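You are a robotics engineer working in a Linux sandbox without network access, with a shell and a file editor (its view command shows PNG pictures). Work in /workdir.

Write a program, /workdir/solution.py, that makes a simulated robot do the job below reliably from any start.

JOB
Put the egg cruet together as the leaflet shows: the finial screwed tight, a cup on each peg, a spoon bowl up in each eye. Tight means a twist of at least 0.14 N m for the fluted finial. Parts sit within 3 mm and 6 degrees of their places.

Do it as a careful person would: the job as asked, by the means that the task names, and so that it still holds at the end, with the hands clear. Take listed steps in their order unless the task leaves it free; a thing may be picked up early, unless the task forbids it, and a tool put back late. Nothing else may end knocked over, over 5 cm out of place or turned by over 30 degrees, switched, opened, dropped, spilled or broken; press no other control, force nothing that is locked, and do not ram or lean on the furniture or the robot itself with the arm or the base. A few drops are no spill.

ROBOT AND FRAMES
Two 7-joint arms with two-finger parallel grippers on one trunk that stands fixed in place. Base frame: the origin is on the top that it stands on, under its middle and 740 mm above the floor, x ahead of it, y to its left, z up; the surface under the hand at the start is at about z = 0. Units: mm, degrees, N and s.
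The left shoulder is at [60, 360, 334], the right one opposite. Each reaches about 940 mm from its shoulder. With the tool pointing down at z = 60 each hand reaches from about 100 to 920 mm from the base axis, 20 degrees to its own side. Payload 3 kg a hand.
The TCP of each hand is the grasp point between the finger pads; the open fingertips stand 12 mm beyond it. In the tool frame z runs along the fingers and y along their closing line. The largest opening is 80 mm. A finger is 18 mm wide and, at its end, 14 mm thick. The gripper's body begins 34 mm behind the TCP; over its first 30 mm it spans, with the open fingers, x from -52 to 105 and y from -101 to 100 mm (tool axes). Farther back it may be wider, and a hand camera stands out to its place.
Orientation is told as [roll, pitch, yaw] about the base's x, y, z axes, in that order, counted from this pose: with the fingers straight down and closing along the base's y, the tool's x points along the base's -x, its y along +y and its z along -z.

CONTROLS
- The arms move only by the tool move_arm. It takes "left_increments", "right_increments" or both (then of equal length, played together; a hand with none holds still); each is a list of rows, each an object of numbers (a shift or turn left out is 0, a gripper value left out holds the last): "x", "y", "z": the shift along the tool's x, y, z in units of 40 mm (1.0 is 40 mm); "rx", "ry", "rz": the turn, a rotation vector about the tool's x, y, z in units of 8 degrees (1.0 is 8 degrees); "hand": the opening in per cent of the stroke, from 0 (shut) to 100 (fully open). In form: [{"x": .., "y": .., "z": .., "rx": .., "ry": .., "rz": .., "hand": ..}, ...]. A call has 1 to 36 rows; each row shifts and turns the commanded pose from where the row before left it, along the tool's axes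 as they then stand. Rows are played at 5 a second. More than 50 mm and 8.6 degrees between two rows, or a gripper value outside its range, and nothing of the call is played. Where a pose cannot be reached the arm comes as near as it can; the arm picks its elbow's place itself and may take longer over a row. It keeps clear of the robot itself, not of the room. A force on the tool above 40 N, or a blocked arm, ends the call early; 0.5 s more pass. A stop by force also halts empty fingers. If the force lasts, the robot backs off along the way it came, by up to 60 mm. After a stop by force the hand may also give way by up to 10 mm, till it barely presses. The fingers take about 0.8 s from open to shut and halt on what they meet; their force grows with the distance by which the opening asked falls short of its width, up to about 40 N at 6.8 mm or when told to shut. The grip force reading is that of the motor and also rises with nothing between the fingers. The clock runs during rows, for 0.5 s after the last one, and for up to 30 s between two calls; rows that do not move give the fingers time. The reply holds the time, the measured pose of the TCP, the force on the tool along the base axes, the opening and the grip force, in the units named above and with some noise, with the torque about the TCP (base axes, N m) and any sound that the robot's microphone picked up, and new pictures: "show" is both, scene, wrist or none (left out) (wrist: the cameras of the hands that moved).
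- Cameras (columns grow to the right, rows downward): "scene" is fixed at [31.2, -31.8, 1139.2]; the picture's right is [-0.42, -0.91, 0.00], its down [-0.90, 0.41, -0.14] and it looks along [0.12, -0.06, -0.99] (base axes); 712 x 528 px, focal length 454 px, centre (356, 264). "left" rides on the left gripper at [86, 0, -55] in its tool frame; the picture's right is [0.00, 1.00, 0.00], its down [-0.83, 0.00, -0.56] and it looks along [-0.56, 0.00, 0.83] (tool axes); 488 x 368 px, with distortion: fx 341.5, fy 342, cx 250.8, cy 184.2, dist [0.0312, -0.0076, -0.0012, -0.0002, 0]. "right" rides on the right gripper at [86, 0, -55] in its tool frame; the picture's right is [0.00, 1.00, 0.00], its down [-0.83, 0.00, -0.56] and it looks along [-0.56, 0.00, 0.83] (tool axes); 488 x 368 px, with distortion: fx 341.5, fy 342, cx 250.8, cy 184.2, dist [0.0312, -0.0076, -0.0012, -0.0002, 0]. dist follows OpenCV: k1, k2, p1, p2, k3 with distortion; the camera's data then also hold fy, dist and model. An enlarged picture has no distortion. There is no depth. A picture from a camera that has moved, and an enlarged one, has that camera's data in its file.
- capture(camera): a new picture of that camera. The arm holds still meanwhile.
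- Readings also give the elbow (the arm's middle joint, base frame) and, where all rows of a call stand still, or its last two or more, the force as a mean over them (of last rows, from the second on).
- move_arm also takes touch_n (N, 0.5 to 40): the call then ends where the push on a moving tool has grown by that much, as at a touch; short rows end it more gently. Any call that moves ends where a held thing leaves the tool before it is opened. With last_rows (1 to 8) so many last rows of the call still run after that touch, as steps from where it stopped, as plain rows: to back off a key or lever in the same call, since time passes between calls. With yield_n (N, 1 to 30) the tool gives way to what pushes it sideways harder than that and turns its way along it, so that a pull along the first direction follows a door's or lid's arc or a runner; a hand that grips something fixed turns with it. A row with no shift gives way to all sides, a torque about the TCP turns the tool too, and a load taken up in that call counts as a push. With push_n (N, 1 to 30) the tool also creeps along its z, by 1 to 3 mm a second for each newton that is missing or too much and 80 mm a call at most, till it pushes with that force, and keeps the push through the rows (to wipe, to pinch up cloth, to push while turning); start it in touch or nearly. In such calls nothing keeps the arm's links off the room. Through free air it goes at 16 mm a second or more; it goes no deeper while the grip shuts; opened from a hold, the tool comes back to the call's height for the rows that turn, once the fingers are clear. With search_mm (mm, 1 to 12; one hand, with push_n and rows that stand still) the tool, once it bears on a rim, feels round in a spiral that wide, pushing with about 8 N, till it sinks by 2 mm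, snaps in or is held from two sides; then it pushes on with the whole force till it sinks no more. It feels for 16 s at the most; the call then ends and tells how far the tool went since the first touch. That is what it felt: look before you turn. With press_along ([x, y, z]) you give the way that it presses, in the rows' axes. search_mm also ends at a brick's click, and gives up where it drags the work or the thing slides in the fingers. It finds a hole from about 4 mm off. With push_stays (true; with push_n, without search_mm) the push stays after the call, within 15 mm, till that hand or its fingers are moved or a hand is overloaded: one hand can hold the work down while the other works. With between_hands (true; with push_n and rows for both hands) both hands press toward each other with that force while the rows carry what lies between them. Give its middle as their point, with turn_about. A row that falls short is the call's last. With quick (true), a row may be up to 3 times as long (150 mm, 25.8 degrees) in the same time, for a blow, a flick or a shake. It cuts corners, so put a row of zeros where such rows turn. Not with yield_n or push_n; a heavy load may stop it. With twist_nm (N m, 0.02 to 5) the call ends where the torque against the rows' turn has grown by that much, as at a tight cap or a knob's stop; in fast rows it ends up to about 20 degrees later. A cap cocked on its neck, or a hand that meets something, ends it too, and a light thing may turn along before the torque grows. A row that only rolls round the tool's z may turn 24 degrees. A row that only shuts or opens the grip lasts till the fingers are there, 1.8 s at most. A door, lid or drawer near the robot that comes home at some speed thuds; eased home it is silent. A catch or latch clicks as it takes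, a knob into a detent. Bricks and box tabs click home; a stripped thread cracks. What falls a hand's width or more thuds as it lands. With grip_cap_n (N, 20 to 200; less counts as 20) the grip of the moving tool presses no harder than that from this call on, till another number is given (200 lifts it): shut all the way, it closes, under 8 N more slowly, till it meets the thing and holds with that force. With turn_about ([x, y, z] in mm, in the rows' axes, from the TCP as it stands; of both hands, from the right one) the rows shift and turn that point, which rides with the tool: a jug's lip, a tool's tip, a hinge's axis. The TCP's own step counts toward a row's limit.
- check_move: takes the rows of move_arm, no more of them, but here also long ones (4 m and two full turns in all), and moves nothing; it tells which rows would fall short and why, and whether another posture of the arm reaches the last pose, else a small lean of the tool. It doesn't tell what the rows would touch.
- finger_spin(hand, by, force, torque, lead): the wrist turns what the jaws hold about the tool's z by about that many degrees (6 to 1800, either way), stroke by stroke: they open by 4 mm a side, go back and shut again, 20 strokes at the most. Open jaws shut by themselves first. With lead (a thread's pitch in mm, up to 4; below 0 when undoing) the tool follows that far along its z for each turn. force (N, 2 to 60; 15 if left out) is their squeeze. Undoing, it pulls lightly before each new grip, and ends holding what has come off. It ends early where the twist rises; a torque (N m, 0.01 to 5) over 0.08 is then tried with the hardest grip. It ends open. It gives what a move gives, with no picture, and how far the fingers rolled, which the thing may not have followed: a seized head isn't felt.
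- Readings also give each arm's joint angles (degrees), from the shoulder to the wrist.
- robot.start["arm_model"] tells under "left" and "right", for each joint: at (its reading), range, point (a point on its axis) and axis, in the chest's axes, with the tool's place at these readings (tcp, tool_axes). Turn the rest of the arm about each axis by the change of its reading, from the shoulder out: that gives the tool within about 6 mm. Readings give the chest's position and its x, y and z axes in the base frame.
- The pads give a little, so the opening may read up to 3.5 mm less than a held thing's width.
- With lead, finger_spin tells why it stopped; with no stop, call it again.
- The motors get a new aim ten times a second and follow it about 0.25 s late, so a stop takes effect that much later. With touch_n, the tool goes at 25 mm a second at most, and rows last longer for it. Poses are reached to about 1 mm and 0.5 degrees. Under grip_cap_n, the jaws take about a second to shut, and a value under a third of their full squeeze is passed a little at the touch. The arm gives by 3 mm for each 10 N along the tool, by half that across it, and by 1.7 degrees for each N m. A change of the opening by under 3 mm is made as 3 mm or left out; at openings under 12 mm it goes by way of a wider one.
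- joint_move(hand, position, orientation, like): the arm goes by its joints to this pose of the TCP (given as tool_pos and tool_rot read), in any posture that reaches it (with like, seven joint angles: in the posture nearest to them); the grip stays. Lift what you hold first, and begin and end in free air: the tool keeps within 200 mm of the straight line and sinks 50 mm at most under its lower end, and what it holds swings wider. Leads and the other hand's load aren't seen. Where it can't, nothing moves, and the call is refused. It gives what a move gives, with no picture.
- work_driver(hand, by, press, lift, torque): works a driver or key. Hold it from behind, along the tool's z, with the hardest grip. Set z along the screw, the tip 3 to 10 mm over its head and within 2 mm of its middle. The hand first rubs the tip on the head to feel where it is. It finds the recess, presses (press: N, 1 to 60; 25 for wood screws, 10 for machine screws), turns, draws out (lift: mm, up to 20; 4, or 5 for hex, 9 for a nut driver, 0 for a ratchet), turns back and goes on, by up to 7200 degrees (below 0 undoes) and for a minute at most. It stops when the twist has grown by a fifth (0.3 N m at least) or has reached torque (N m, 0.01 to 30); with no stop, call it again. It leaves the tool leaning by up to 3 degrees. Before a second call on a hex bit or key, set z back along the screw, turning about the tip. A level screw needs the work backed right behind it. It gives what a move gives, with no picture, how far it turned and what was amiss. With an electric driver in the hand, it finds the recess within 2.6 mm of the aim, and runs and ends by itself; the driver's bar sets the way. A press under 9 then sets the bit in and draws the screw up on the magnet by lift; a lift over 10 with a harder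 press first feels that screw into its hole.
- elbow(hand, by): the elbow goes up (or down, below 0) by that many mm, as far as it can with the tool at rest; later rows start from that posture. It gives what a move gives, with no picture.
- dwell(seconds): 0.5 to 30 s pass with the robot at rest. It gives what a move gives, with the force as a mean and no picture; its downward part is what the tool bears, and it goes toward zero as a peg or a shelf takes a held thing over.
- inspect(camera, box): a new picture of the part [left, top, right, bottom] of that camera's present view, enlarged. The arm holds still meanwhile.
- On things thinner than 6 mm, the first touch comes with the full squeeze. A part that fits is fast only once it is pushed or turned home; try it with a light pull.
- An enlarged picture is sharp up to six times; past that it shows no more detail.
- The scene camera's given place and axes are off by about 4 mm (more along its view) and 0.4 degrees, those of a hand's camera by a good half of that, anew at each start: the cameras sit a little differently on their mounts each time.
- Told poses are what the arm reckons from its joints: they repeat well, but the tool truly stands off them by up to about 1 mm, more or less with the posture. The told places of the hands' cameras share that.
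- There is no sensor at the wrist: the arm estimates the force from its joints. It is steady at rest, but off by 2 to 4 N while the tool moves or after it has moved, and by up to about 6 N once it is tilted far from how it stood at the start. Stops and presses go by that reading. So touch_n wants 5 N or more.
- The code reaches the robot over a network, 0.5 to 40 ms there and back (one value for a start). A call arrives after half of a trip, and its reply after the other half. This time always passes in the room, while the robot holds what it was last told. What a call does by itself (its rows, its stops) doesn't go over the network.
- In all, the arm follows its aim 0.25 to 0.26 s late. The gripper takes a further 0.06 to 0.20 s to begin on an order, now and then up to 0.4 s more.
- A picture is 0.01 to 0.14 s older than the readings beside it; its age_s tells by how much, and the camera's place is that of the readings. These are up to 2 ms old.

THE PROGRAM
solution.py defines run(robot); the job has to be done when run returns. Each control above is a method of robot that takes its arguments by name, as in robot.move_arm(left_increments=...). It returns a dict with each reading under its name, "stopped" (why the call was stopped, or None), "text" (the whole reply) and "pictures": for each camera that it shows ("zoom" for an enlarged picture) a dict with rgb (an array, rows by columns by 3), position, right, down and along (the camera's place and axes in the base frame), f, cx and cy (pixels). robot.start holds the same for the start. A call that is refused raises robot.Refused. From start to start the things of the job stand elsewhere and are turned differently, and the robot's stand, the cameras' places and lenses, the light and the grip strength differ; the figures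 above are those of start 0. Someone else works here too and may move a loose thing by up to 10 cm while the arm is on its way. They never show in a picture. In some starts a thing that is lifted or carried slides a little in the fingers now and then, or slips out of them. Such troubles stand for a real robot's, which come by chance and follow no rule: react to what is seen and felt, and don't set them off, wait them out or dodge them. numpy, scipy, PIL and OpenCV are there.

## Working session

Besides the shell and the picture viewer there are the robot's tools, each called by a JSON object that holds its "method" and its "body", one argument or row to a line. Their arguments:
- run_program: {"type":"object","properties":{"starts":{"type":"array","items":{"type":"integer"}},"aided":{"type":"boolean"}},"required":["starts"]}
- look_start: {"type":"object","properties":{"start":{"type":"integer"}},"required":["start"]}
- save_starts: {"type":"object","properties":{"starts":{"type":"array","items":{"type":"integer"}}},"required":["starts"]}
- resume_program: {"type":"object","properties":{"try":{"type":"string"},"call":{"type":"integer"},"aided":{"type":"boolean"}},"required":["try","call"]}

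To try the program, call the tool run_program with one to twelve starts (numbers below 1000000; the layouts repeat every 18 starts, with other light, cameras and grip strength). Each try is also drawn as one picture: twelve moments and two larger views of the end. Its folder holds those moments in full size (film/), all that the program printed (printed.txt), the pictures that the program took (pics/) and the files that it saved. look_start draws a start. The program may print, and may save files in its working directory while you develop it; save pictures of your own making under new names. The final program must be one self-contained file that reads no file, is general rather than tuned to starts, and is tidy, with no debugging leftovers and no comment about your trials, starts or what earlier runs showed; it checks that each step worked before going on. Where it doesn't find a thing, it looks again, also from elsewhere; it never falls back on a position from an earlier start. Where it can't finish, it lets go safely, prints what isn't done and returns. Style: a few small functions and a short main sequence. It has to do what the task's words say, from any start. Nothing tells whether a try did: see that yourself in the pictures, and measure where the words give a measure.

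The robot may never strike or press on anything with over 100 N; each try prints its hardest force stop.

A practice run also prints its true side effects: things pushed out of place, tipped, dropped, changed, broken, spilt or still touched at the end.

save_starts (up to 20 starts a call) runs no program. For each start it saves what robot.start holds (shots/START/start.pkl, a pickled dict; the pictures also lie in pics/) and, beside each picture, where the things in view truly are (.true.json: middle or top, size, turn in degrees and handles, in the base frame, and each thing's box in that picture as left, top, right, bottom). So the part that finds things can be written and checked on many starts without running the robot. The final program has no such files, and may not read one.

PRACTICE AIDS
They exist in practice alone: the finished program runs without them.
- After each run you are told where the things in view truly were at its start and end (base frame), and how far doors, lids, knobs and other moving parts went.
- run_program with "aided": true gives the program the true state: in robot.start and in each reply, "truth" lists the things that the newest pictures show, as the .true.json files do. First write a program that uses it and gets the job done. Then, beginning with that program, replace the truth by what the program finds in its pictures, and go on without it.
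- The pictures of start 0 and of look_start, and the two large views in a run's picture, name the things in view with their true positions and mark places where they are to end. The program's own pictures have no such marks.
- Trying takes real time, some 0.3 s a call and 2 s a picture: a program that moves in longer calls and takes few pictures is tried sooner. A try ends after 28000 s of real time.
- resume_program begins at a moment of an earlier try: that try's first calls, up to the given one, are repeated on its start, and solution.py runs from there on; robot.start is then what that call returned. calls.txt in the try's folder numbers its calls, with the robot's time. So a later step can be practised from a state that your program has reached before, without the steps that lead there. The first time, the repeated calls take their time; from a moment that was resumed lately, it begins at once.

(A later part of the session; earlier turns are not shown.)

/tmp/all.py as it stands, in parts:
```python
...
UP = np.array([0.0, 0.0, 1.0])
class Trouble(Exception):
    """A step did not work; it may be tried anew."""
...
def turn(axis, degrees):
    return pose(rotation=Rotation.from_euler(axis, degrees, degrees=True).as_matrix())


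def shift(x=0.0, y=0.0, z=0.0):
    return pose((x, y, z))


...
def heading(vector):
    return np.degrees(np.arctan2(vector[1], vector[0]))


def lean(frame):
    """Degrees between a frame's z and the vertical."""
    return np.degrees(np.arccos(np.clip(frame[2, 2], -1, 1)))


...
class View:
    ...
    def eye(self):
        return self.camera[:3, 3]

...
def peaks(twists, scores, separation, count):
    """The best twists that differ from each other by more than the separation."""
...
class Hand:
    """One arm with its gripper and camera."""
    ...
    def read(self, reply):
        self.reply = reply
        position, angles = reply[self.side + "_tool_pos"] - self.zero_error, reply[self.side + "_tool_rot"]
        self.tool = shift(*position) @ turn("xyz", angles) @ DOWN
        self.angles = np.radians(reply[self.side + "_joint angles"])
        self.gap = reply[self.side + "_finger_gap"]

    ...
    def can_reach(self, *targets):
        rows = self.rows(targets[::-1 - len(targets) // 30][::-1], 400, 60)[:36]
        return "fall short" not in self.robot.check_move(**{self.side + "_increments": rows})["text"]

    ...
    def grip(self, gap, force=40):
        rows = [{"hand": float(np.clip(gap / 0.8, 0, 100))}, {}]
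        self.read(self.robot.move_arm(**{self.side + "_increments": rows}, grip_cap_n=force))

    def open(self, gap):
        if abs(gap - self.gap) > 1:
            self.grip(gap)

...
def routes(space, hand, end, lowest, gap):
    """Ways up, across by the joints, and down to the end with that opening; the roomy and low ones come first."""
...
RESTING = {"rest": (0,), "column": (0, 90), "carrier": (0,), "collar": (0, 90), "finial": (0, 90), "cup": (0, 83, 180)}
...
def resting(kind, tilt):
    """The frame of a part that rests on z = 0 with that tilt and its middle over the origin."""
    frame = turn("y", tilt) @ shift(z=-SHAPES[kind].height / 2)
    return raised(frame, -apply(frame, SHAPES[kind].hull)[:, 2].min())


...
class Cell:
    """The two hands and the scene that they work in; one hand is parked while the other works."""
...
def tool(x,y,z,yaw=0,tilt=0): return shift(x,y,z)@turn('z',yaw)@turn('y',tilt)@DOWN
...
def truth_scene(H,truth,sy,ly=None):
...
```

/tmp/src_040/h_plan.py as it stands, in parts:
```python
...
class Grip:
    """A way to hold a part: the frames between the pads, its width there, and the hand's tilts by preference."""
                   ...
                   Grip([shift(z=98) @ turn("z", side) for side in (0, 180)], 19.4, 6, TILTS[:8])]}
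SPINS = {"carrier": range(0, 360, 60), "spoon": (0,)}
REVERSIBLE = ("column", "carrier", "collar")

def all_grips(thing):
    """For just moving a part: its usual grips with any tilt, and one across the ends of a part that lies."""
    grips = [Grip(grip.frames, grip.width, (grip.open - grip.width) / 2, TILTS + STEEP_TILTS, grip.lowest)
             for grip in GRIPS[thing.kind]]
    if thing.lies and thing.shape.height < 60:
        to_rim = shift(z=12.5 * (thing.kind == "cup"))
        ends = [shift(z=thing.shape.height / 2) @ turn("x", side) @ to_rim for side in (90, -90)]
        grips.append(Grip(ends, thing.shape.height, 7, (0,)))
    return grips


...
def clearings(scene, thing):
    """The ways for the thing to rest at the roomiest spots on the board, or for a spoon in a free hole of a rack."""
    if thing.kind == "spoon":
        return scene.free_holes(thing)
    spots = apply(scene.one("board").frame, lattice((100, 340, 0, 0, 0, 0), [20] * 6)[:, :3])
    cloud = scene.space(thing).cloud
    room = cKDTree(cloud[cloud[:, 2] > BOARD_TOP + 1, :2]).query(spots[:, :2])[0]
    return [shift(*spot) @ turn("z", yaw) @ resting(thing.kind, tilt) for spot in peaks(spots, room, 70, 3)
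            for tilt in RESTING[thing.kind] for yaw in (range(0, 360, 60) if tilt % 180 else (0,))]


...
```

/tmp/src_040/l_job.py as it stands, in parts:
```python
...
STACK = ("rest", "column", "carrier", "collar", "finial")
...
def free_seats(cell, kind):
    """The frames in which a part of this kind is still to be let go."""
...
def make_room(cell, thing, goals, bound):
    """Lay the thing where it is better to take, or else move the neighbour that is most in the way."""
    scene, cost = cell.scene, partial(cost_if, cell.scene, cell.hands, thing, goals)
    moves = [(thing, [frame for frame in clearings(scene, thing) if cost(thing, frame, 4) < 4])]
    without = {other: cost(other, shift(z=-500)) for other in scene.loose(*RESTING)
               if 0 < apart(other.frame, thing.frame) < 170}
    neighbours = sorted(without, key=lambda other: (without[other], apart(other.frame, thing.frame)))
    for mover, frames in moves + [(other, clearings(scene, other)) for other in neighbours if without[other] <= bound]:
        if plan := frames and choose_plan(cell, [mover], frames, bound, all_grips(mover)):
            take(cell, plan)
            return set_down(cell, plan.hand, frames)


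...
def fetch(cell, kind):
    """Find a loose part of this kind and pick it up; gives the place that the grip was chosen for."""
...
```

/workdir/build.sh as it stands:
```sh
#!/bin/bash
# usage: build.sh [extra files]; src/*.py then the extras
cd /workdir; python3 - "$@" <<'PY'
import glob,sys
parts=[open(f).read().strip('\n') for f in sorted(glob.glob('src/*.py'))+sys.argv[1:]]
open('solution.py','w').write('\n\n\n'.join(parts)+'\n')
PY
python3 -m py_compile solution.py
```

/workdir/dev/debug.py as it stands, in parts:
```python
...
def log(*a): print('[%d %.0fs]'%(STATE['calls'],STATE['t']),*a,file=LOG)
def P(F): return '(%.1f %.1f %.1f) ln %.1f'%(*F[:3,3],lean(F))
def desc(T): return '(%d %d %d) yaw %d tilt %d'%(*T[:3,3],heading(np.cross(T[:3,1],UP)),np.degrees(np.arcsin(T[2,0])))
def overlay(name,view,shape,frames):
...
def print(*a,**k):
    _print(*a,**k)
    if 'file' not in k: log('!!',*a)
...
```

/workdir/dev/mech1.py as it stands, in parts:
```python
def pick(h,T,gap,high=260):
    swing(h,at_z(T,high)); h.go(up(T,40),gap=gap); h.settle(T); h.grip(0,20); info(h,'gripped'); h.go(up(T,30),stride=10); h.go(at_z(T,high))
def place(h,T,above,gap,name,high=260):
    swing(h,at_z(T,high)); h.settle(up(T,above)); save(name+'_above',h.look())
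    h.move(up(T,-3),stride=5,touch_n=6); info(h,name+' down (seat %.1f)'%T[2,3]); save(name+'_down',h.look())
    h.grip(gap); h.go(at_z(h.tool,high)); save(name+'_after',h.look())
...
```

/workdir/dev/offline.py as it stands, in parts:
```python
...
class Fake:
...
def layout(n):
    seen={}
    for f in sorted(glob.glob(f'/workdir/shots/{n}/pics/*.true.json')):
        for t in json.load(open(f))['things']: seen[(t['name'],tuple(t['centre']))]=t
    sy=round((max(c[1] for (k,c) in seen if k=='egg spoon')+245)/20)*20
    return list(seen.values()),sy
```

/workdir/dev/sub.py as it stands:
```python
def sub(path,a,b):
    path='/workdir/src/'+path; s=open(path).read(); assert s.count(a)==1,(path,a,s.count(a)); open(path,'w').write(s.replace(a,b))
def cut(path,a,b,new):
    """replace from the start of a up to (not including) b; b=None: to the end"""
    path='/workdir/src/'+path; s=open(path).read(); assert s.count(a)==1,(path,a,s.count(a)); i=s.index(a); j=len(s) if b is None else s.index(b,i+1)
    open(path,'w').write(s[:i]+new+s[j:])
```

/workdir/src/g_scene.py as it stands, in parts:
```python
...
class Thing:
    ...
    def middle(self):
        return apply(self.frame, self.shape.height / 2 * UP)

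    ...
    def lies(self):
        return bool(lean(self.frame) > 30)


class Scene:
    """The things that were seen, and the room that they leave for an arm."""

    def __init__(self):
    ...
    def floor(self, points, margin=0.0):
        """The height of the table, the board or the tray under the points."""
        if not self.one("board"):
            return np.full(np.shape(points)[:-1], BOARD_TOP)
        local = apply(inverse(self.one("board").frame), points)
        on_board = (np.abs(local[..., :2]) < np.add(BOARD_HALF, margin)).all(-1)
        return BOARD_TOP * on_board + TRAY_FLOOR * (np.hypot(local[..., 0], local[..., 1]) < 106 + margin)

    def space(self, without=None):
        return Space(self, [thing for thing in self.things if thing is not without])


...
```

View /workdir/v/m.png

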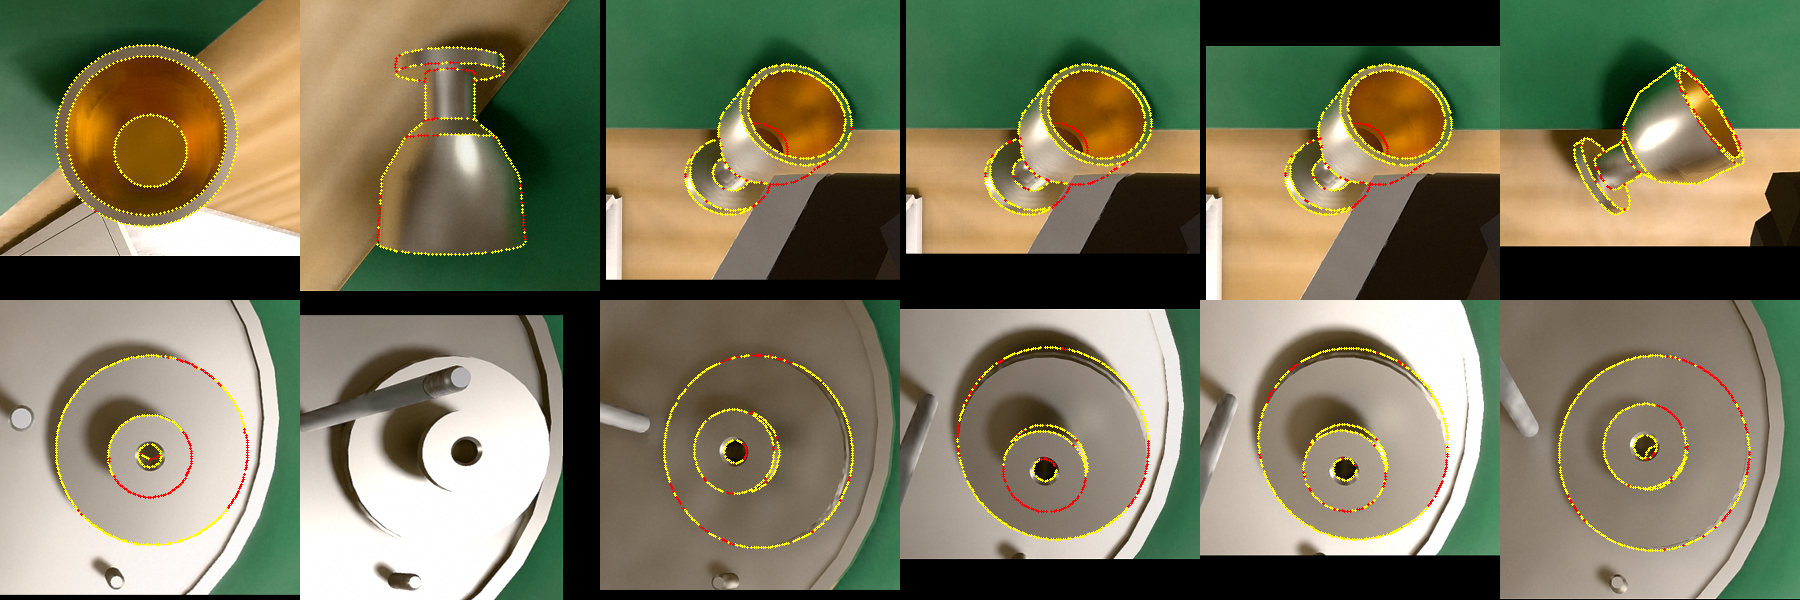

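```bash
cd /workdir && cat > /tmp/e3.py <<'EOF'
exec(open('/workdir/dev/sub.py').read())
sub('h_plan.py','''    """For just moving a part: its usual grips with any tilt, and one across the ends of a part that lies."""
''','''    """For just moving a part: its usual grips with any tilt, and one across the ends of a part that lies."""
    if overturned_rest(thing):
        return [Grip([shift(z=1)], 32, 7, (125, -125, 132, -132, 118, -118, 140, -140))]
''')
sub('h_plan.py','''def all_grips(thing):''','''def overturned_rest(thing):
    """Such a rest is taken by its foot and stood on its rim, from where it falls upright."""
    return thing.kind == "rest" and lean(thing.frame) > 120


def all_grips(thing):''')
sub('h_plan.py','''    return [shift(*spot) @ turn("z", yaw) @ resting(thing.kind, tilt) for spot in peaks(spots, room, 70, 3)
            for tilt in RESTING[thing.kind] for yaw in (range(0, 360, 60) if tilt % 180 else (0,))]
''','''    tilts = (70, 82) if overturned_rest(thing) else RESTING[thing.kind]
    return [shift(*spot) @ turn("z", yaw) @ resting(thing.kind, tilt) for spot in peaks(spots, room, 70, 3)
            for tilt in tilts for yaw in (range(0, 360, 60) if tilt % 180 else (0,))]
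''')
sub('l_job.py','''[frame for frame in clearings(scene, thing) if cost(thing, frame, 4) < 4])]''','''[spot for spot in clearings(scene, thing) if overturned_rest(thing) or cost(thing, spot, 4) < 4])]''')
EOF
python3 /tmp/e3.py; cat > /tmp/t72.py <<'EOF'
exec(open('/workdir/dev/data.py').read())
def desc(T): return '(%d %d %d) yaw %d tilt %d'%(*T[:3,3],heading(np.cross(T[:3,1],UP)),np.degrees(np.arcsin(T[2,0])))
Cell.approach=lambda *a,**k:True
def take(cell,plan): cell.plan=plan; print('  take',plan.thing.kind,plan.thing.middle.round(),plan.hand.side,'%.1f'%plan.cost,'w',plan.grip.width,desc(plan.pick.tool),'->',desc(plan.place.tool),'lean %.0f'%lean(plan.place.tool@plan.hold),'%.0fs'%(time.time()-t0),flush=True)
def set_down(cell,hand,frames):
    t=cell.plan.thing; t.frame=cell.plan.place.tool@cell.plan.hold
    if t.kind=='rest' and t.lies: t.frame=shift(*t.middle[:2],9)
Cell.search=Cell.survey=Cell.look_over=lambda *a:None
for kind,pos,tilt,yaw in eval(sys.argv[1]):
    cell=Cell(Fake(5)); truth,sy=layout(5); sc=cell.scene=truth_scene(None,truth,sy); t0=time.time()
    order=STACK+('cup',); done=order[:order.index(kind)]
    sc.things=[t for t in sc.things if t.kind not in done+(kind,)]
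    for k in done:
        t=Thing(k,np.eye(4)); sc.things.append(t); t.frame=t.seat=free_seats(cell,k)[0]
    if kind=='cup':
        for s in free_seats(cell,'cup')[2:5]: t=Thing('cup',s); t.seat=s; sc.things.append(t)
    p=np.array([*pos,0.]); sc.things.append(Thing(kind,shift(*pos,sc.floor(p))@turn('z',yaw)@resting(kind,tilt)))
    print(kind,pos,tilt,yaw,sy)
    try: fetch(cell,kind)
    except Trouble as e: print(e,'%.0fs'%(time.time()-t0))
EOF
(timeout 560 python3 /tmp/t72.py "[('rest',(368,31),171,120),('rest',(450,140),180,0),('rest',(300,120),180,0),('rest',(330,-60),171,200)]" > /tmp/a.txt 2>&1 &
timeout 560 python3 /tmp/t72.py "[('cup',(400,150),180,0),('cup',(508,263),69,128),('cup',(420,20),83,100),('cup',(300,50),180,0),('column',(400,-20),90,30),('column',(355,40),90,100)]" > /tmp/b.txt 2>&1; wait); cat /tmp/a.txt /tmp/b.txt
```

```text
rest (368, 31) 171 120 -20
  take rest [368.  31.  42.] right 0.3 w 32 (370 31 62) yaw 60 tilt 56 -> (475 -360 46) yaw 180 tilt -36 lean 82 3s
  take rest [ 455. -360.   24.] right 4.0 w 18.6 (455 -362 44) yaw -75 tilt 52 -> (356 -17 61) yaw 59 tilt 52 lean 0 5s
rest (450, 140) 180 0 -20
  take rest [450. 140.  24.] right 1.7 w 32 (447 140 44) yaw -180 tilt 54 -> (475 -360 46) yaw 180 tilt -43 lean 82 15s
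  take rest [ 455. -360.   24.] right 4.0 w 18.6 (455 -362 44) yaw -75 tilt 52 -> (356 -17 61) yaw 59 tilt 52 lean 0 17s
rest (300, 120) 180 0 -20
  take rest [300. 120.  24.] right 0.7 w 32 (302 120 44) yaw 0 tilt 54 -> (475 -360 46) yaw 180 tilt -43 lean 82 8s
  take rest [ 455. -360.   24.] right 4.0 w 18.6 (455 -362 44) yaw -75 tilt 52 -> (356 -17 61) yaw 59 tilt 52 lean 0 10s
rest (330, -60) 171 200 -20
  take rest [330. -60.  42.] left 1.2 w 32 (329 -59 62) yaw -174 tilt 53 -> (464 -341 47) yaw -117 tilt -34 lean 82 8s
  take rest [ 455. -360.   24.] right 4.0 w 18.6 (455 -362 44) yaw -75 tilt 52 -> (356 -17 61) yaw 59 tilt 52 lean 0 10s
cup (400, 150) 180 0 -20
the cup could not be taken 111s
cup (508, 263) 69 128 -20
  take cup [508. 263.  25.] left 0.7 w 43 (495 279 37) yaw -52 tilt 0 -> (358 57 76) yaw 29 tilt 70 lean 0 1s
cup (420, 20) 83 100 -20
  take cup [420.  20.  45.] left 1.1 w 43 (416 42 54) yaw -80 tilt -23 -> (423 -63 76) yaw -60 tilt 60 lean 0 1s
cup (300, 50) 180 0 -20
  take cup [300.  50.  52.] left 8.4 w 43 (301 52 40) yaw 59 tilt 60 -> (409 309 32) yaw -120 tilt -37 lean 83 60s
  take cup [415. 320.  28.] right 0.2 w 43 (403 300 38) yaw 59 tilt -23 -> (358 60 76) yaw 59 tilt 59 lean 0 60s
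column (400, -20) 90 30 -20
  take column [400. -20.  37.] right 10.0 w 22 (403 -18 44) yaw -170 tilt -30 -> (360 -14 78) yaw 45 tilt 59 lean 0 45s
column (355, 40) 90 100 -20
  take column [355.  40.  37.] left 1.7 w 22 (354 43 44) yaw -80 tilt -30 -> (358 -26 79) yaw -59 tilt 59 lean 0 1s
```

```bash
cd /workdir && cat > /tmp/e4.py <<'EOF'
exec(open('/workdir/dev/sub.py').read())
cut('h_plan.py','def overturned_rest','    grips = [Grip(grip.frames','''def all_grips(thing):
    """For just moving a part: its usual grips with any tilt, and one across the ends of a part that lies."""
    if thing.foot_up:
        return [FOOT_GRIP]
''')
sub('h_plan.py','''SPINS = {''','''FOOT_GRIP = Grip([shift(z=1)], 32, 7, (125, -125, 132, -132, 118, -118, 140, -140))
SPINS = {''')
sub('h_plan.py','''    """The ways for the thing to rest at the roomiest spots on the board, or for a spoon in a free hole of a rack."""
''','''    """The ways for the thing to rest at the roomiest spots on the board, or for a spoon in a free hole of a rack.

    What stood foot up is laid on its side; the spoon rest then falls upright by itself.
    """
''')
sub('h_plan.py','tilts = (70, 82) if overturned_rest(thing) else RESTING[thing.kind]','tilts = (83,) if thing.foot_up else RESTING[thing.kind]')
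sub('l_job.py','overturned_rest(thing)','thing.foot_up')
sub('g_scene.py','''        return bool(lean(self.frame) > 30)
''','''        return bool(lean(self.frame) > 30)

    @property
    def foot_up(self):
        return self.kind in ("rest", "cup") and bool(lean(self.frame) > 125)
''')
EOF
python3 /tmp/e4.py; (timeout 560 python3 /tmp/t72.py "[('rest',(368,31),171,120),('rest',(450,140),180,0),('cup',(420,20),180,0),('cup',(400,150),180,0),('cup',(300,50),180,0),('cup',(540,300),180,0)]" > /tmp/a.txt 2>&1 &
timeout 560 python3 /tmp/t72.py "[('cup',(400,-50),45,180),('cup',(400,-50),120,0),('cup',(420,20),20,100),('cup',(355,50),60,270),('rest',(400,0),25,0),('rest',(355,85),20,270),('rest',(450,140),38,0)]" > /tmp/b.txt 2>&1; wait); cat /tmp/a.txt /tmp/b.txt
```

```text
rest (368, 31) 171 120 -20
  take rest [368.  31.  42.] right 0.3 w 32 (370 31 62) yaw 60 tilt 56 -> (475 -360 47) yaw 180 tilt -35 lean 83 3s
  take rest [ 455. -360.   24.] right 4.0 w 18.6 (455 -362 44) yaw -75 tilt 52 -> (356 -17 61) yaw 59 tilt 52 lean 0 4s
rest (450, 140) 180 0 -20
  take rest [450. 140.  24.] right 1.7 w 32 (447 140 44) yaw -180 tilt 54 -> (475 -360 46) yaw 180 tilt -42 lean 83 12s
  take rest [ 455. -360.   24.] right 4.0 w 18.6 (455 -362 44) yaw -75 tilt 52 -> (356 -17 61) yaw 59 tilt 52 lean 0 14s
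cup (420, 20) 180 0 -20
  take cup [420.  20.  52.] left 0.5 w 32 (421 18 85) yaw 149 tilt -48 -> (448 320 26) yaw 0 tilt 49 lean 83 5s
  take cup [415. 320.  28.] right 1.7 w 43 (393 320 36) yaw 0 tilt -3 -> (356 59 75) yaw 74 tilt 80 lean 0 7s
cup (400, 150) 180 0 -20
  take cup [400. 150.  36.] left 0.3 w 32 (401 148 68) yaw -45 tilt 61 -> (447 320 27) yaw 180 tilt -35 lean 83 4s
  take cup [415. 320.  28.] right 1.7 w 43 (393 320 36) yaw 0 tilt -3 -> (356 59 75) yaw 74 tilt 79 lean 0 6s
cup (300, 50) 180 0 -20
  take cup [300.  50.  52.] right 0.4 w 32 (301 52 84) yaw -119 tilt -62 -> (287 320 27) yaw 0 tilt 35 lean 83 4s
  take cup [255. 320.  28.] left 1.8 w 54.0 (255 306 40) yaw -90 tilt 59 -> (420 318 45) yaw -30 tilt 29 lean 83 18s
  take cup [415. 320.  28.] right 0.2 w 43 (403 300 38) yaw 59 tilt -23 -> (358 60 76) yaw 59 tilt 60 lean 0 19s
cup (540, 300) 180 0 -20
  take cup [540. 300.  27.] left 0.3 w 32 (542 300 59) yaw 15 tilt 61 -> (447 319 27) yaw 180 tilt -35 lean 83 5s
  take cup [415. 320.  28.] right 1.7 w 43 (393 320 36) yaw 0 tilt -3 -> (356 59 75) yaw 74 tilt 79 lean 0 6s
cup (400, -50) 45 180 -20
the cup could not be taken 89s
cup (400, -50) 120 0 -20
  take cup [400. -50.  58.] left 5.0 w 43 (420 -50 54) yaw -180 tilt -39 -> (360 60 72) yaw 44 tilt 79 lean 0 1s
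cup (420, 20) 20 100 -20
  take cup [420.  20.  56.] right 0.3 w 43 (418 29 78) yaw 85 tilt 57 -> (421 18 76) yaw 45 tilt 38 lean 0 0s
cup (355, 50) 60 270 -20
  take cup [355.  50.  53.] right 8.1 w 43 (355 33 70) yaw 89 tilt 60 -> (405 339 37) yaw -58 tilt 35 lean 83 43s
  take cup [415. 320.  28.] left 1.8 w 43 (403 339 38) yaw -60 tilt -23 -> (423 -63 76) yaw -60 tilt 60 lean 0 44s
rest (400, 0) 25 0 -20
  take rest [400.   0.  46.] left 4.1 w 18.6 (409 0 64) yaw 0 tilt 39 -> (435 159 44) yaw -30 tilt 14 lean 0 6s
  take rest [435. 160.  24.] left 4.4 w 18.6 (435 157 44) yaw -90 tilt 51 -> (356 -22 61) yaw -59 tilt 52 lean 0 8s
rest (355, 85) 20 270 -20
  take rest [355.  85.  45.] right 4.6 w 18.6 (355 80 65) yaw 89 tilt 31 -> (356 -17 61) yaw 59 tilt 52 lean 0 2s
rest (450, 140) 38 0 -20
  take column [488.  55.  29.] right 0.7 w 22 (487 55 33) yaw 152 tilt 14 -> (455 -360 33) yaw 0 tilt 14 lean 0 24s
  take cup [400. 280.  36.] left 0.1 w 43 (401 279 60) yaw -26 tilt 45 -> (437 260 60) yaw 0 tilt 45 lean 0 30s
  take cup [435. 260.  36.] left 0.1 w 43 (436 258 60) yaw -30 tilt 45 -> (437 260 60) yaw 0 tilt 45 lean 0 38s
  take cup [435. 260.  36.] left 0.1 w 43 (436 258 60) yaw -30 tilt 45 -> (437 260 60) yaw 0 tilt 45 lean 0 45s
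the rest could not be taken 45s
```

```bash
cd /workdir && python3 - <<'EOF'
exec(open('/workdir/dev/sub.py').read())
sub('g_scene.py','return bool(lean(self.frame) > 30)','return bool(lean(self.frame) > 45)')
EOF
cat > dev/drop.py <<'EOF'
# ---- dev only: lets parts fall on the way, to exercise the recovery; logs the truth of fallen parts
DROP={'armed':None,'left':{'rest':1,'column':1,'cup':3},'seen':[],'any':False,'rng':None}
_take2=take
def take(cell,plan):
    _take2(cell,plan); k=plan.thing.kind; DROP['armed']=None
    if DROP['left'].get(k,0)>0 and DROP['rng'].random()<(0.55 if k=='cup' else 0.9) and not plan.thing.foot_up:
        DROP['left'][k]-=1; DROP['armed']=plan.hand
_traverse=Cell.traverse
def traverse(self,hand,stop,lowest,gap=80):
    if DROP['armed'] is hand and hand.held:
        for across,angles,down in islice(routes(self.scene.space(hand.held),hand,stop,lowest,hand.gap),10):
            if hand.can_reach(*across,*down):
                DROP['armed']=None; DROP['any']=True
                rows=hand.rows([*across,*down],40,8); n=len(rows); k=int(DROP['rng'].uniform(0.35,1.0)*n)
                rows=rows[:k+2]+[{}]; rows[max(k-1,0)]['hand']=min(100,(hand.gap+10)/0.8); rows+=[{'hand':0},{},{},{}]
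                for i in range(0,len(rows),36): hand.read(hand.robot.move_arm(**{hand.side+'_increments':rows[i:i+36]}))
                hand.aim=hand.tool; log('DROPPED',hand.held.kind,'row',k,'of',n,desc(hand.tool),'gap',hand.gap)
                raise Trouble('test drop')
    return _traverse(self,hand,stop,lowest,gap)
Cell.traverse=traverse
_look=Hand.look
def look(self,points=None,margin=0.0):
    return _look(self,points,margin)
def note_truth(r):
    for t in r.get('truth') or []:
        c=np.array(t['centre'],float)
        if not any(n==t['name'] and np.linalg.norm(c-p)<6 for n,p in DROP['seen']) and DROP.get('free',lambda:True)():
            DROP['seen'].append((t['name'],c))
            if DROP['any'] and 'spoon' !=t['name'][-5:]: log('TRUTH',t['name'],c.round().tolist(),'tilt',t.get('tilt'),'yaw',t.get('yaw'))
_run2=run
def run(robot):
    DROP['rng']=np.random.default_rng(int(abs(robot.start['pictures']['left']['rgb'].astype(np.int64).sum())))
    cap=robot.capture
    def capture(**k):
        r=cap(**k); tr=r.get('truth')
        note_truth({'truth':tr['things'] if isinstance(tr,dict) else tr}); return r
    robot.capture=capture
    _run2(robot)
_pip=put_in_place
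def put_in_place(cell,kind):
    if kind=='spoon': return
    return _pip(cell,kind)
EOF
./build.sh dev/debug.py dev/drop.py; grep -n "truth" dev/*.py | grep -v "drop.py\|truthscene\|offline" | head -5; python3 -c "
import json,glob
print(str(json.load(open(sorted(glob.glob('/workdir/shots/5/pics/*.true.json'))[0])))[:700])"
```

```text
dev/m3.py:3:    print(tag,[(t['centre'],t['yaw'],t['tilt']) for t in r['truth'] if kind in t['name'] and np.hypot(t['centre'][0]-355,t['centre'][1]+20)<100])
dev/mech2.py:9:        s.sc=truth_scene(s.H,LAYOUT,sy,ly); S=s.sc.one('stand').frame; s.S=S
dev/survey0.py:15:        r=cap(camera=camera); shots.append((tag,camera,r['pictures'][camera],H[camera].tool,r.get('truth'))); return r
dev/survey1.py:10:    shots=[]; truth={}
dev/survey1.py:15:            for t in r.get('truth') or []: truth[(t['name'],tuple(t['centre']))]=t
{'time_s': 0.0, 'things': [{'name': 'spoon rest', 'centre': [450.0, 140.0, 24.0], 'size': [76.0, 76.0, 30.0], 'yaw': -90.0, 'tilt': 0, 'foot_top_z': [9.0, 39.0], 'box': [-2, -9, 72, 31]}, {'name': 'cream column', 'centre': [488.0, 55.0, 29.0], 'size': [21.0, 21.0, 40.0], 'yaw': -43.0, 'tilt': 0, 'foot_top_z': [9.0, 49.0]}, {'name': 'spoon carrier', 'centre': [429.0, -236.0, 17.0], 'size': [62.0, 71.0, 16.0], 'yaw': 88.0, 'tilt': 0, 'foot_top_z': [9.0, 25.0]}, {'name': 'plated egg cup', 'centre': [284.0, 187.0, 36.0], 'size': [44.0, 42.0, 54.0], 'yaw': 31.0, 'tilt': 0, 'foot_top_z': [9.0, 63.0]}, {'name': 'egg spoon', 'centre': [254.0, -265.0, 65.0], 'size': [20.0, 5.0, 111.0], 'yaw': -90.0, 
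```

{"method": "run_program", "body": {
  "starts": [150,151,152,153,154,155],
  "aided": true
}}

```text
start 150: the program ran to its end; ended at 3267 s after 1044 calls; force stops 0; side effects: none; picture: runs/041_start150/film.png
truly, at the start (base frame, mm): spoon rest middle [450.0, 40.0, 24.0], turned -90.0 degrees; cream column middle [375.0, 68.0, 29.0], turned -19.0 degrees; spoon carrier middle [434.0, -321.0, 17.0], turned -151.0 degrees; black collar middle [274.0, 7.0, 16.0], turned 8.0 degrees; plated egg cup middle [214.0, 45.0, 36.0], turned -30.0 degrees; egg spoon middle [254.0, -365.0, 65.0], turned -90.0 degrees; plated egg cup middle [244.0, 266.0, 36.0], turned -77.0 degrees; plated egg cup middle [375.0, 324.0, 19.0], turned -10.0 degrees; plated egg cup middle [350.0, 220.0, 36.0], turned -90.0 degrees; egg spoon middle [314.0, -366.0, 65.0], turned -90.0 degrees; plated egg cup middle [476.0, 325.0, 19.0], turned 3.0 degrees; egg spoon middle [314.0, -415.0, 65.0], turned -90.0 degrees; plated egg cup middle [535.0, 177.0, 19.0], turned -77.0 degrees; egg spoon middle [314.0, -465.0, 65.0], turned -90.0 degrees; fluted finial middle [335.0, -298.0, 22.0], turned 110.0 degrees; cruet leaflet middle [630.0, -120.0, 133.0], turned -90.0 degrees
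truly, at the end (base frame, mm): spoon rest middle [354.0, -120.0, 40.0], turned 161.0 degrees; cream column middle [355.0, -121.0, 75.0], turned 178.0 degrees; spoon carrier middle [354.0, -120.0, 103.0], turned -150.0 degrees; black collar middle [355.0, -120.0, 118.0], turned 25.0 degrees; plated egg cup middle [289.0, -82.0, 52.0], turned 29.0 degrees; egg spoon middle [254.0, -365.0, 65.0], turned -90.0 degrees; plated egg cup middle [355.0, -195.0, 52.0], turned -104.0 degrees; egg spoon middle [254.0, -415.0, 65.0], turned -90.0 degrees; plated egg cup middle [409.0, -122.0, 56.0], turned 17.0 degrees; egg spoon middle [254.0, -465.0, 65.0], turned -90.0 degrees; plated egg cup middle [420.0, -82.0, 52.0], turned 19.0 degrees; egg spoon middle [314.0, -366.0, 65.0], turned -90.0 degrees; plated egg cup middle [356.0, -45.0, 52.0], turned 156.0 degrees; egg spoon middle [314.0, -415.0, 65.0], turned -90.0 degrees; plated egg cup middle [421.0, -158.0, 52.0], turned -7.0 degrees; egg spoon middle [314.0, -465.0, 65.0], turned -90.0 degrees
Trying anew: test drop
Trying anew: the rest is not where it was seen
Trying anew: test drop
Trying anew: there is no room for the fingers at the column
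Trying anew: test drop
Trying anew: test drop
Trying anew: test drop
Trying anew: the cup could not be taken
Trying anew: the cup could not be taken
Trying anew: the cup could not be taken
Trying anew: the cup could not be taken
Trying anew: the cup could not be taken
Trying anew: the cup could not be taken
Trying anew: the cup could not be taken
Giving up: the cup could not be taken. Not done: cup, spoon, spoon, spoon, spoon, spoon, spoon.

start 151: the program ran to its end; ended at 1866 s after 884 calls; force stops 0; side effects: none; picture: runs/041_start151/film.png
truly, at the start (base frame, mm): spoon rest middle [450.0, 40.0, 24.0], turned -90.0 degrees; cream column middle [349.0, 55.0, 29.0], turned 83.0 degrees; spoon carrier middle [476.0, -336.0, 17.0], turned -87.0 degrees; black collar middle [119.0, -1.0, 7.0], turned 44.0 degrees; plated egg cup middle [137.0, 74.0, 27.0], turned -62.0 degrees; egg spoon middle [254.0, -365.0, 65.0], turned -90.0 degrees; plated egg cup middle [214.0, 13.0, 36.0], turned 179.0 degrees; egg spoon middle [254.0, -415.0, 65.0], turned -90.0 degrees; plated egg cup middle [549.0, 173.0, 18.0], turned -88.0 degrees; egg spoon middle [254.0, -465.0, 65.0], turned -90.0 degrees; plated egg cup middle [319.0, 241.0, 36.0], turned -70.0 degrees; egg spoon middle [314.0, -366.0, 65.0], turned -90.0 degrees; plated egg cup middle [398.0, 155.0, 36.0], turned -13.0 degrees; egg spoon middle [314.0, -415.0, 65.0], turned -90.0 degrees; plated egg cup middle [488.0, 316.0, 19.0], turned -39.0 degrees; egg spoon middle [314.0, -465.0, 65.0], turned -90.0 degrees
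truly, at the end (base frame, mm): spoon rest middle [355.0, -120.0, 40.0], turned -143.0 degrees; cream column middle [354.0, -120.0, 75.0], turned 105.0 degrees; spoon carrier middle [355.0, -119.0, 103.0], turned 30.0 degrees; black collar middle [355.0, -119.0, 118.0], turned -47.0 degrees; plated egg cup middle [421.0, -82.0, 52.0], turned -2.0 degrees; egg spoon middle [254.0, -365.0, 65.0], turned -90.0 degrees; plated egg cup middle [355.0, -196.0, 52.0], turned 146.0 degrees; egg spoon middle [254.0, -415.0, 65.0], turned -90.0 degrees; plated egg cup middle [290.0, -158.0, 52.0], turned 0.0 degrees; egg spoon middle [254.0, -465.0, 65.0], turned -90.0 degrees; plated egg cup middle [421.0, -158.0, 52.0], turned -85.0 degrees; egg spoon middle [314.0, -366.0, 65.0], turned -90.0 degrees; plated egg cup middle [288.0, -82.0, 52.0], turned 27.0 degrees; egg spoon middle [314.0, -415.0, 65.0], turned -90.0 degrees; plated egg cup middle [356.0, -44.0, 52.0], turned 48.0 degrees; egg spoon middle [314.0, -465.0, 65.0], turned -90.0 degrees
Trying anew: test drop
Trying anew: test drop
Trying anew: test drop
Trying anew: test drop
Trying anew: test drop

start 152: the program ran to its end; ended at 1358 s after 672 calls; force stops 0; side effects: none; picture: runs/041_start152/film.png
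truly, at the start (base frame, mm): spoon rest middle [450.0, 140.0, 24.0], turned -90.0 degrees; cream column middle [330.0, 148.0, 29.0], turned -144.0 degrees; spoon carrier middle [472.0, -210.0, 17.0], turned 3.0 degrees; black collar middle [257.0, 199.0, 16.0], turned -81.0 degrees; egg spoon middle [254.0, -265.0, 65.0], turned -90.0 degrees; plated egg cup middle [245.0, 356.0, 36.0], turned -147.0 degrees; egg spoon middle [254.0, -315.0, 65.0], turned -90.0 degrees; plated egg cup middle [354.0, 212.0, 36.0], turned 171.0 degrees; egg spoon middle [254.0, -365.0, 65.0], turned -90.0 degrees; plated egg cup middle [394.0, 354.0, 36.0], turned 174.0 degrees; egg spoon middle [314.0, -266.0, 65.0], turned -90.0 degrees; plated egg cup middle [487.0, 235.0, 36.0], turned 130.0 degrees; egg spoon middle [314.0, -315.0, 65.0], turned -90.0 degrees; plated egg cup middle [536.0, 261.0, 19.0], turned 51.0 degrees; egg spoon middle [314.0, -365.0, 65.0], turned -90.0 degrees; fluted finial middle [364.0, -181.0, 22.0], turned -4.0 degrees
truly, at the end (base frame, mm): spoon rest middle [355.0, -20.0, 40.0], turned -16.0 degrees; cream column middle [355.0, -20.0, 75.0], turned 15.0 degrees; spoon carrier middle [356.0, -20.0, 103.0], turned 34.0 degrees; black collar middle [355.0, -20.0, 118.0], turned 0.0 degrees; plated egg cup middle [355.0, -95.0, 52.0], turned -34.0 degrees; egg spoon middle [254.0, -265.0, 65.0], turned -90.0 degrees; plated egg cup middle [421.0, -58.0, 52.0], turned -163.0 degrees; egg spoon middle [254.0, -315.0, 65.0], turned -90.0 degrees; plated egg cup middle [355.0, 56.0, 52.0], turned -125.0 degrees; egg spoon middle [254.0, -365.0, 65.0], turned -90.0 degrees; plated egg cup middle [290.0, -58.0, 52.0], turned 84.0 degrees; egg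 spoon middle [314.0, -266.0, 65.0], turned -90.0 degrees; plated egg cup middle [421.0, 18.0, 52.0], turned -153.0 degrees; egg spoon middle [314.0, -315.0, 65.0], turned -90.0 degrees; plated egg cup middle [290.0, 17.0, 52.0], turned -42.0 degrees; egg spoon middle [314.0, -365.0, 65.0], turned -90.0 degrees
Trying anew: test drop
Trying anew: test drop
Trying anew: test drop
Trying anew: test drop
Trying anew: test drop

start 153: the program ran to its end; ended at 2522 s after 1051 calls; force stops 0; side effects: none; picture: runs/041_start153/film.png
truly, at the start (base frame, mm): spoon rest middle [471.0, 58.0, 24.0], turned 162.0 degrees; cream column middle [381.0, 39.0, 29.0], turned -19.0 degrees; spoon carrier middle [439.0, -284.0, 17.0], turned -135.0 degrees; black collar middle [236.0, 78.0, 16.0], turned -84.0 degrees; plated egg cup middle [229.0, 276.0, 36.0], turned 178.0 degrees; egg spoon middle [254.0, -365.0, 65.0], turned -90.0 degrees; plated egg cup middle [142.0, 157.0, 27.0], turned -148.0 degrees; egg spoon middle [254.0, -415.0, 65.0], turned -90.0 degrees; plated egg cup middle [331.0, 150.0, 36.0], turned 2.0 degrees; egg spoon middle [254.0, -465.0, 65.0], turned -90.0 degrees; egg spoon middle [314.0, -366.0, 65.0], turned -90.0 degrees; plated egg cup middle [312.0, 55.0, 36.0], turned -175.0 degrees; egg spoon middle [314.0, -415.0, 65.0], turned -90.0 degrees; plated egg cup middle [354.0, 278.0, 36.0], turned 79.0 degrees; egg spoon middle [314.0, -465.0, 65.0], turned -90.0 degrees; fluted finial middle [365.0, -324.0, 22.0], turned 26.0 degrees
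truly, at the end (base frame, mm): spoon rest middle [432.0, -54.0, 44.0], turned -149.0 degrees; cream column middle [434.0, 80.0, 20.0], turned -150.0 degrees; spoon carrier middle [439.0, -284.0, 17.0], turned -135.0 degrees; black collar middle [236.0, 78.0, 16.0], turned -84.0 degrees; plated egg cup middle [229.0, 276.0, 36.0], turned 178.0 degrees; egg spoon middle [254.0, -365.0, 65.0], turned -90.0 degrees; plated egg cup middle [142.0, 157.0, 27.0], turned -148.0 degrees; egg spoon middle [254.0, -415.0, 65.0], turned -90.0 degrees; plated egg cup middle [331.0, 150.0, 36.0], turned 2.0 degrees; egg spoon middle [254.0, -465.0, 65.0], turned -90.0 degrees; plated egg cup middle [420.0, 322.0, 19.0], turned 25.0 degrees; egg spoon middle [314.0, -366.0, 65.0], turned -90.0 degrees; plated egg cup middle [312.0, 55.0, 36.0], turned -175.0 degrees; egg spoon middle [314.0, -415.0, 65.0], turned -90.0 degrees; plated egg cup middle [354.0, 278.0, 36.0], turned 79.0 degrees; egg spoon middle [314.0, -465.0, 65.0], turned -90.0 degrees
Trying anew: test drop
Trying anew: no loose rest was found
Trying anew: test drop
Trying anew: the rest could not be taken
Trying anew: the rest could not be taken
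Trying anew: the rest could not be taken
Trying anew: the rest could not be taken
Giving up: the rest could not be taken. Not done: rest, column, carrier, collar, finial, tightening the finial, cup, cup, cup, cup, cup, cup, spoon, spoon, spoon, spoon, spoon, spoon.

start 154: the program ran to its end; ended at 2280 s after 1035 calls; force stops 0; side effects: none; picture: runs/041_start154/film.png
truly, at the start (base frame, mm): spoon rest middle [450.0, 40.0, 24.0], turned -90.0 degrees; cream column middle [378.0, 28.0, 29.0], turned -173.0 degrees; spoon carrier middle [418.0, -302.0, 17.0], turned 13.0 degrees; black collar middle [274.0, 72.0, 16.0], turned 51.0 degrees; plated egg cup middle [171.0, 209.0, 19.0], turned -165.0 degrees; egg spoon middle [254.0, -365.0, 65.0], turned -90.0 degrees; plated egg cup middle [215.0, 256.0, 36.0], turned 26.0 degrees; egg spoon middle [254.0, -415.0, 65.0], turned -90.0 degrees; plated egg cup middle [454.0, 163.0, 36.0], turned -167.0 degrees; egg spoon middle [254.0, -465.0, 65.0], turned -90.0 degrees; plated egg cup middle [323.0, 218.0, 36.0], turned 104.0 degrees; egg spoon middle [314.0, -366.0, 65.0], turned -90.0 degrees; plated egg cup middle [396.0, 233.0, 36.0], turned -84.0 degrees; egg spoon middle [314.0, -415.0, 65.0], turned -90.0 degrees; plated egg cup middle [483.0, 242.0, 36.0], turned -159.0 degrees; egg spoon middle [314.0, -465.0, 65.0], turned -90.0 degrees
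truly, at the end (base frame, mm): spoon rest middle [356.0, -120.0, 40.0], turned -121.0 degrees; cream column middle [355.0, -120.0, 75.0], turned -166.0 degrees; spoon carrier middle [355.0, -121.0, 103.0], turned 28.0 degrees; black collar middle [355.0, -120.0, 118.0], turned 101.0 degrees; plated egg cup middle [289.0, -157.0, 52.0], turned 108.0 degrees; egg spoon middle [254.0, -365.0, 65.0], turned -90.0 degrees; plated egg cup middle [356.0, -44.0, 52.0], turned -72.0 degrees; egg spoon middle [254.0, -415.0, 65.0], turned -90.0 degrees; plated egg cup middle [290.0, -82.0, 52.0], turned 43.0 degrees; egg spoon middle [254.0, -465.0, 65.0], turned -90.0 degrees; plated egg cup middle [421.0, -82.0, 52.0], turned 123.0 degrees; egg spoon middle [314.0, -366.0, 65.0], turned -90.0 degrees; plated egg cup middle [420.0, -158.0, 52.0], turned -54.0 degrees; egg spoon middle [314.0, -415.0, 65.0], turned -90.0 degrees; plated egg cup middle [355.0, -196.0, 52.0], turned 66.0 degrees; egg spoon middle [314.0, -465.0, 65.0], turned -90.0 degrees
Trying anew: test drop
Trying anew: the rest is not where it was seen
Trying anew: test drop
Trying anew: the collar is not where it was seen
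Trying anew: the right hand did not get through: stopped in row 5 (right hand): the held thing left the tool; the commanded pose is now the measured one
Trying anew: the cup is not in the fingers (opening 34.8 mm)
Trying anew: the cup is not in the fingers (opening 33.2 mm)
Trying anew: test drop
Trying anew: test drop
Trying anew: test drop

start 155: the program ran to its end; ended at 1337 s after 565 calls; force stops 0; side effects: none; picture: runs/041_start155/film.png
truly, at the start (base frame, mm): spoon rest middle [450.0, 140.0, 24.0], turned -90.0 degrees; cream column middle [327.0, 188.0, 29.0], turned -159.0 degrees; spoon carrier middle [450.0, -180.0, 17.0], turned -90.0 degrees; black collar middle [268.0, 375.0, 16.0], turned -136.0 degrees; plated egg cup middle [219.0, 159.0, 36.0], turned 39.0 degrees; egg spoon middle [254.0, -265.0, 65.0], turned -90.0 degrees; plated egg cup middle [136.0, 104.0, 27.0], turned 3.0 degrees; egg spoon middle [254.0, -315.0, 65.0], turned -90.0 degrees; plated egg cup middle [357.0, 295.0, 36.0], turned -148.0 degrees; egg spoon middle [254.0, -365.0, 65.0], turned -90.0 degrees; plated egg cup middle [549.0, 306.0, 19.0], turned 91.0 degrees; egg spoon middle [314.0, -266.0, 65.0], turned -90.0 degrees; plated egg cup middle [440.0, 235.0, 36.0], turned -90.0 degrees; egg spoon middle [314.0, -315.0, 65.0], turned -90.0 degrees; plated egg cup middle [459.0, 336.0, 36.0], turned 172.0 degrees; egg spoon middle [314.0, -365.0, 65.0], turned -90.0 degrees
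truly, at the end (base frame, mm): spoon rest middle [355.0, -20.0, 40.0], turned -46.0 degrees; cream column middle [523.0, -95.0, 12.0], turned 3.0 degrees; spoon carrier middle [450.0, -180.0, 17.0], turned -90.0 degrees; black collar middle [268.0, 375.0, 16.0], turned -136.0 degrees; plated egg cup middle [219.0, 159.0, 36.0], turned 39.0 degrees; egg spoon middle [254.0, -265.0, 65.0], turned -90.0 degrees; plated egg cup middle [136.0, 104.0, 27.0], turned 3.0 degrees; egg spoon middle [254.0, -315.0, 65.0], turned -90.0 degrees; plated egg cup middle [357.0, 295.0, 36.0], turned -149.0 degrees; egg spoon middle [254.0, -365.0, 65.0], turned -90.0 degrees; plated egg cup middle [549.0, 306.0, 19.0], turned 91.0 degrees; egg spoon middle [314.0, -266.0, 65.0], turned -90.0 degrees; plated egg cup middle [440.0, 235.0, 36.0], turned -90.0 degrees; egg spoon middle [314.0, -315.0, 65.0], turned -90.0 degrees; plated egg cup middle [459.0, 336.0, 36.0], turned 172.0 degrees; egg spoon middle [314.0, -365.0, 65.0], turned -90.0 degrees
Trying anew: test drop
Trying anew: test drop
Trying anew: no loose column was found
Trying anew: no loose column was found
Trying anew: no loose column was found
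Trying anew: no loose column was found
Trying anew: no loose column was found
Trying anew: no loose column was found
Giving up: no loose column was found. Not done: column, carrier, collar, finial, tightening the finial, cup, cup, cup, cup, cup, cup, spoon, spoon, spoon, spoon, spoon, spoon.
```

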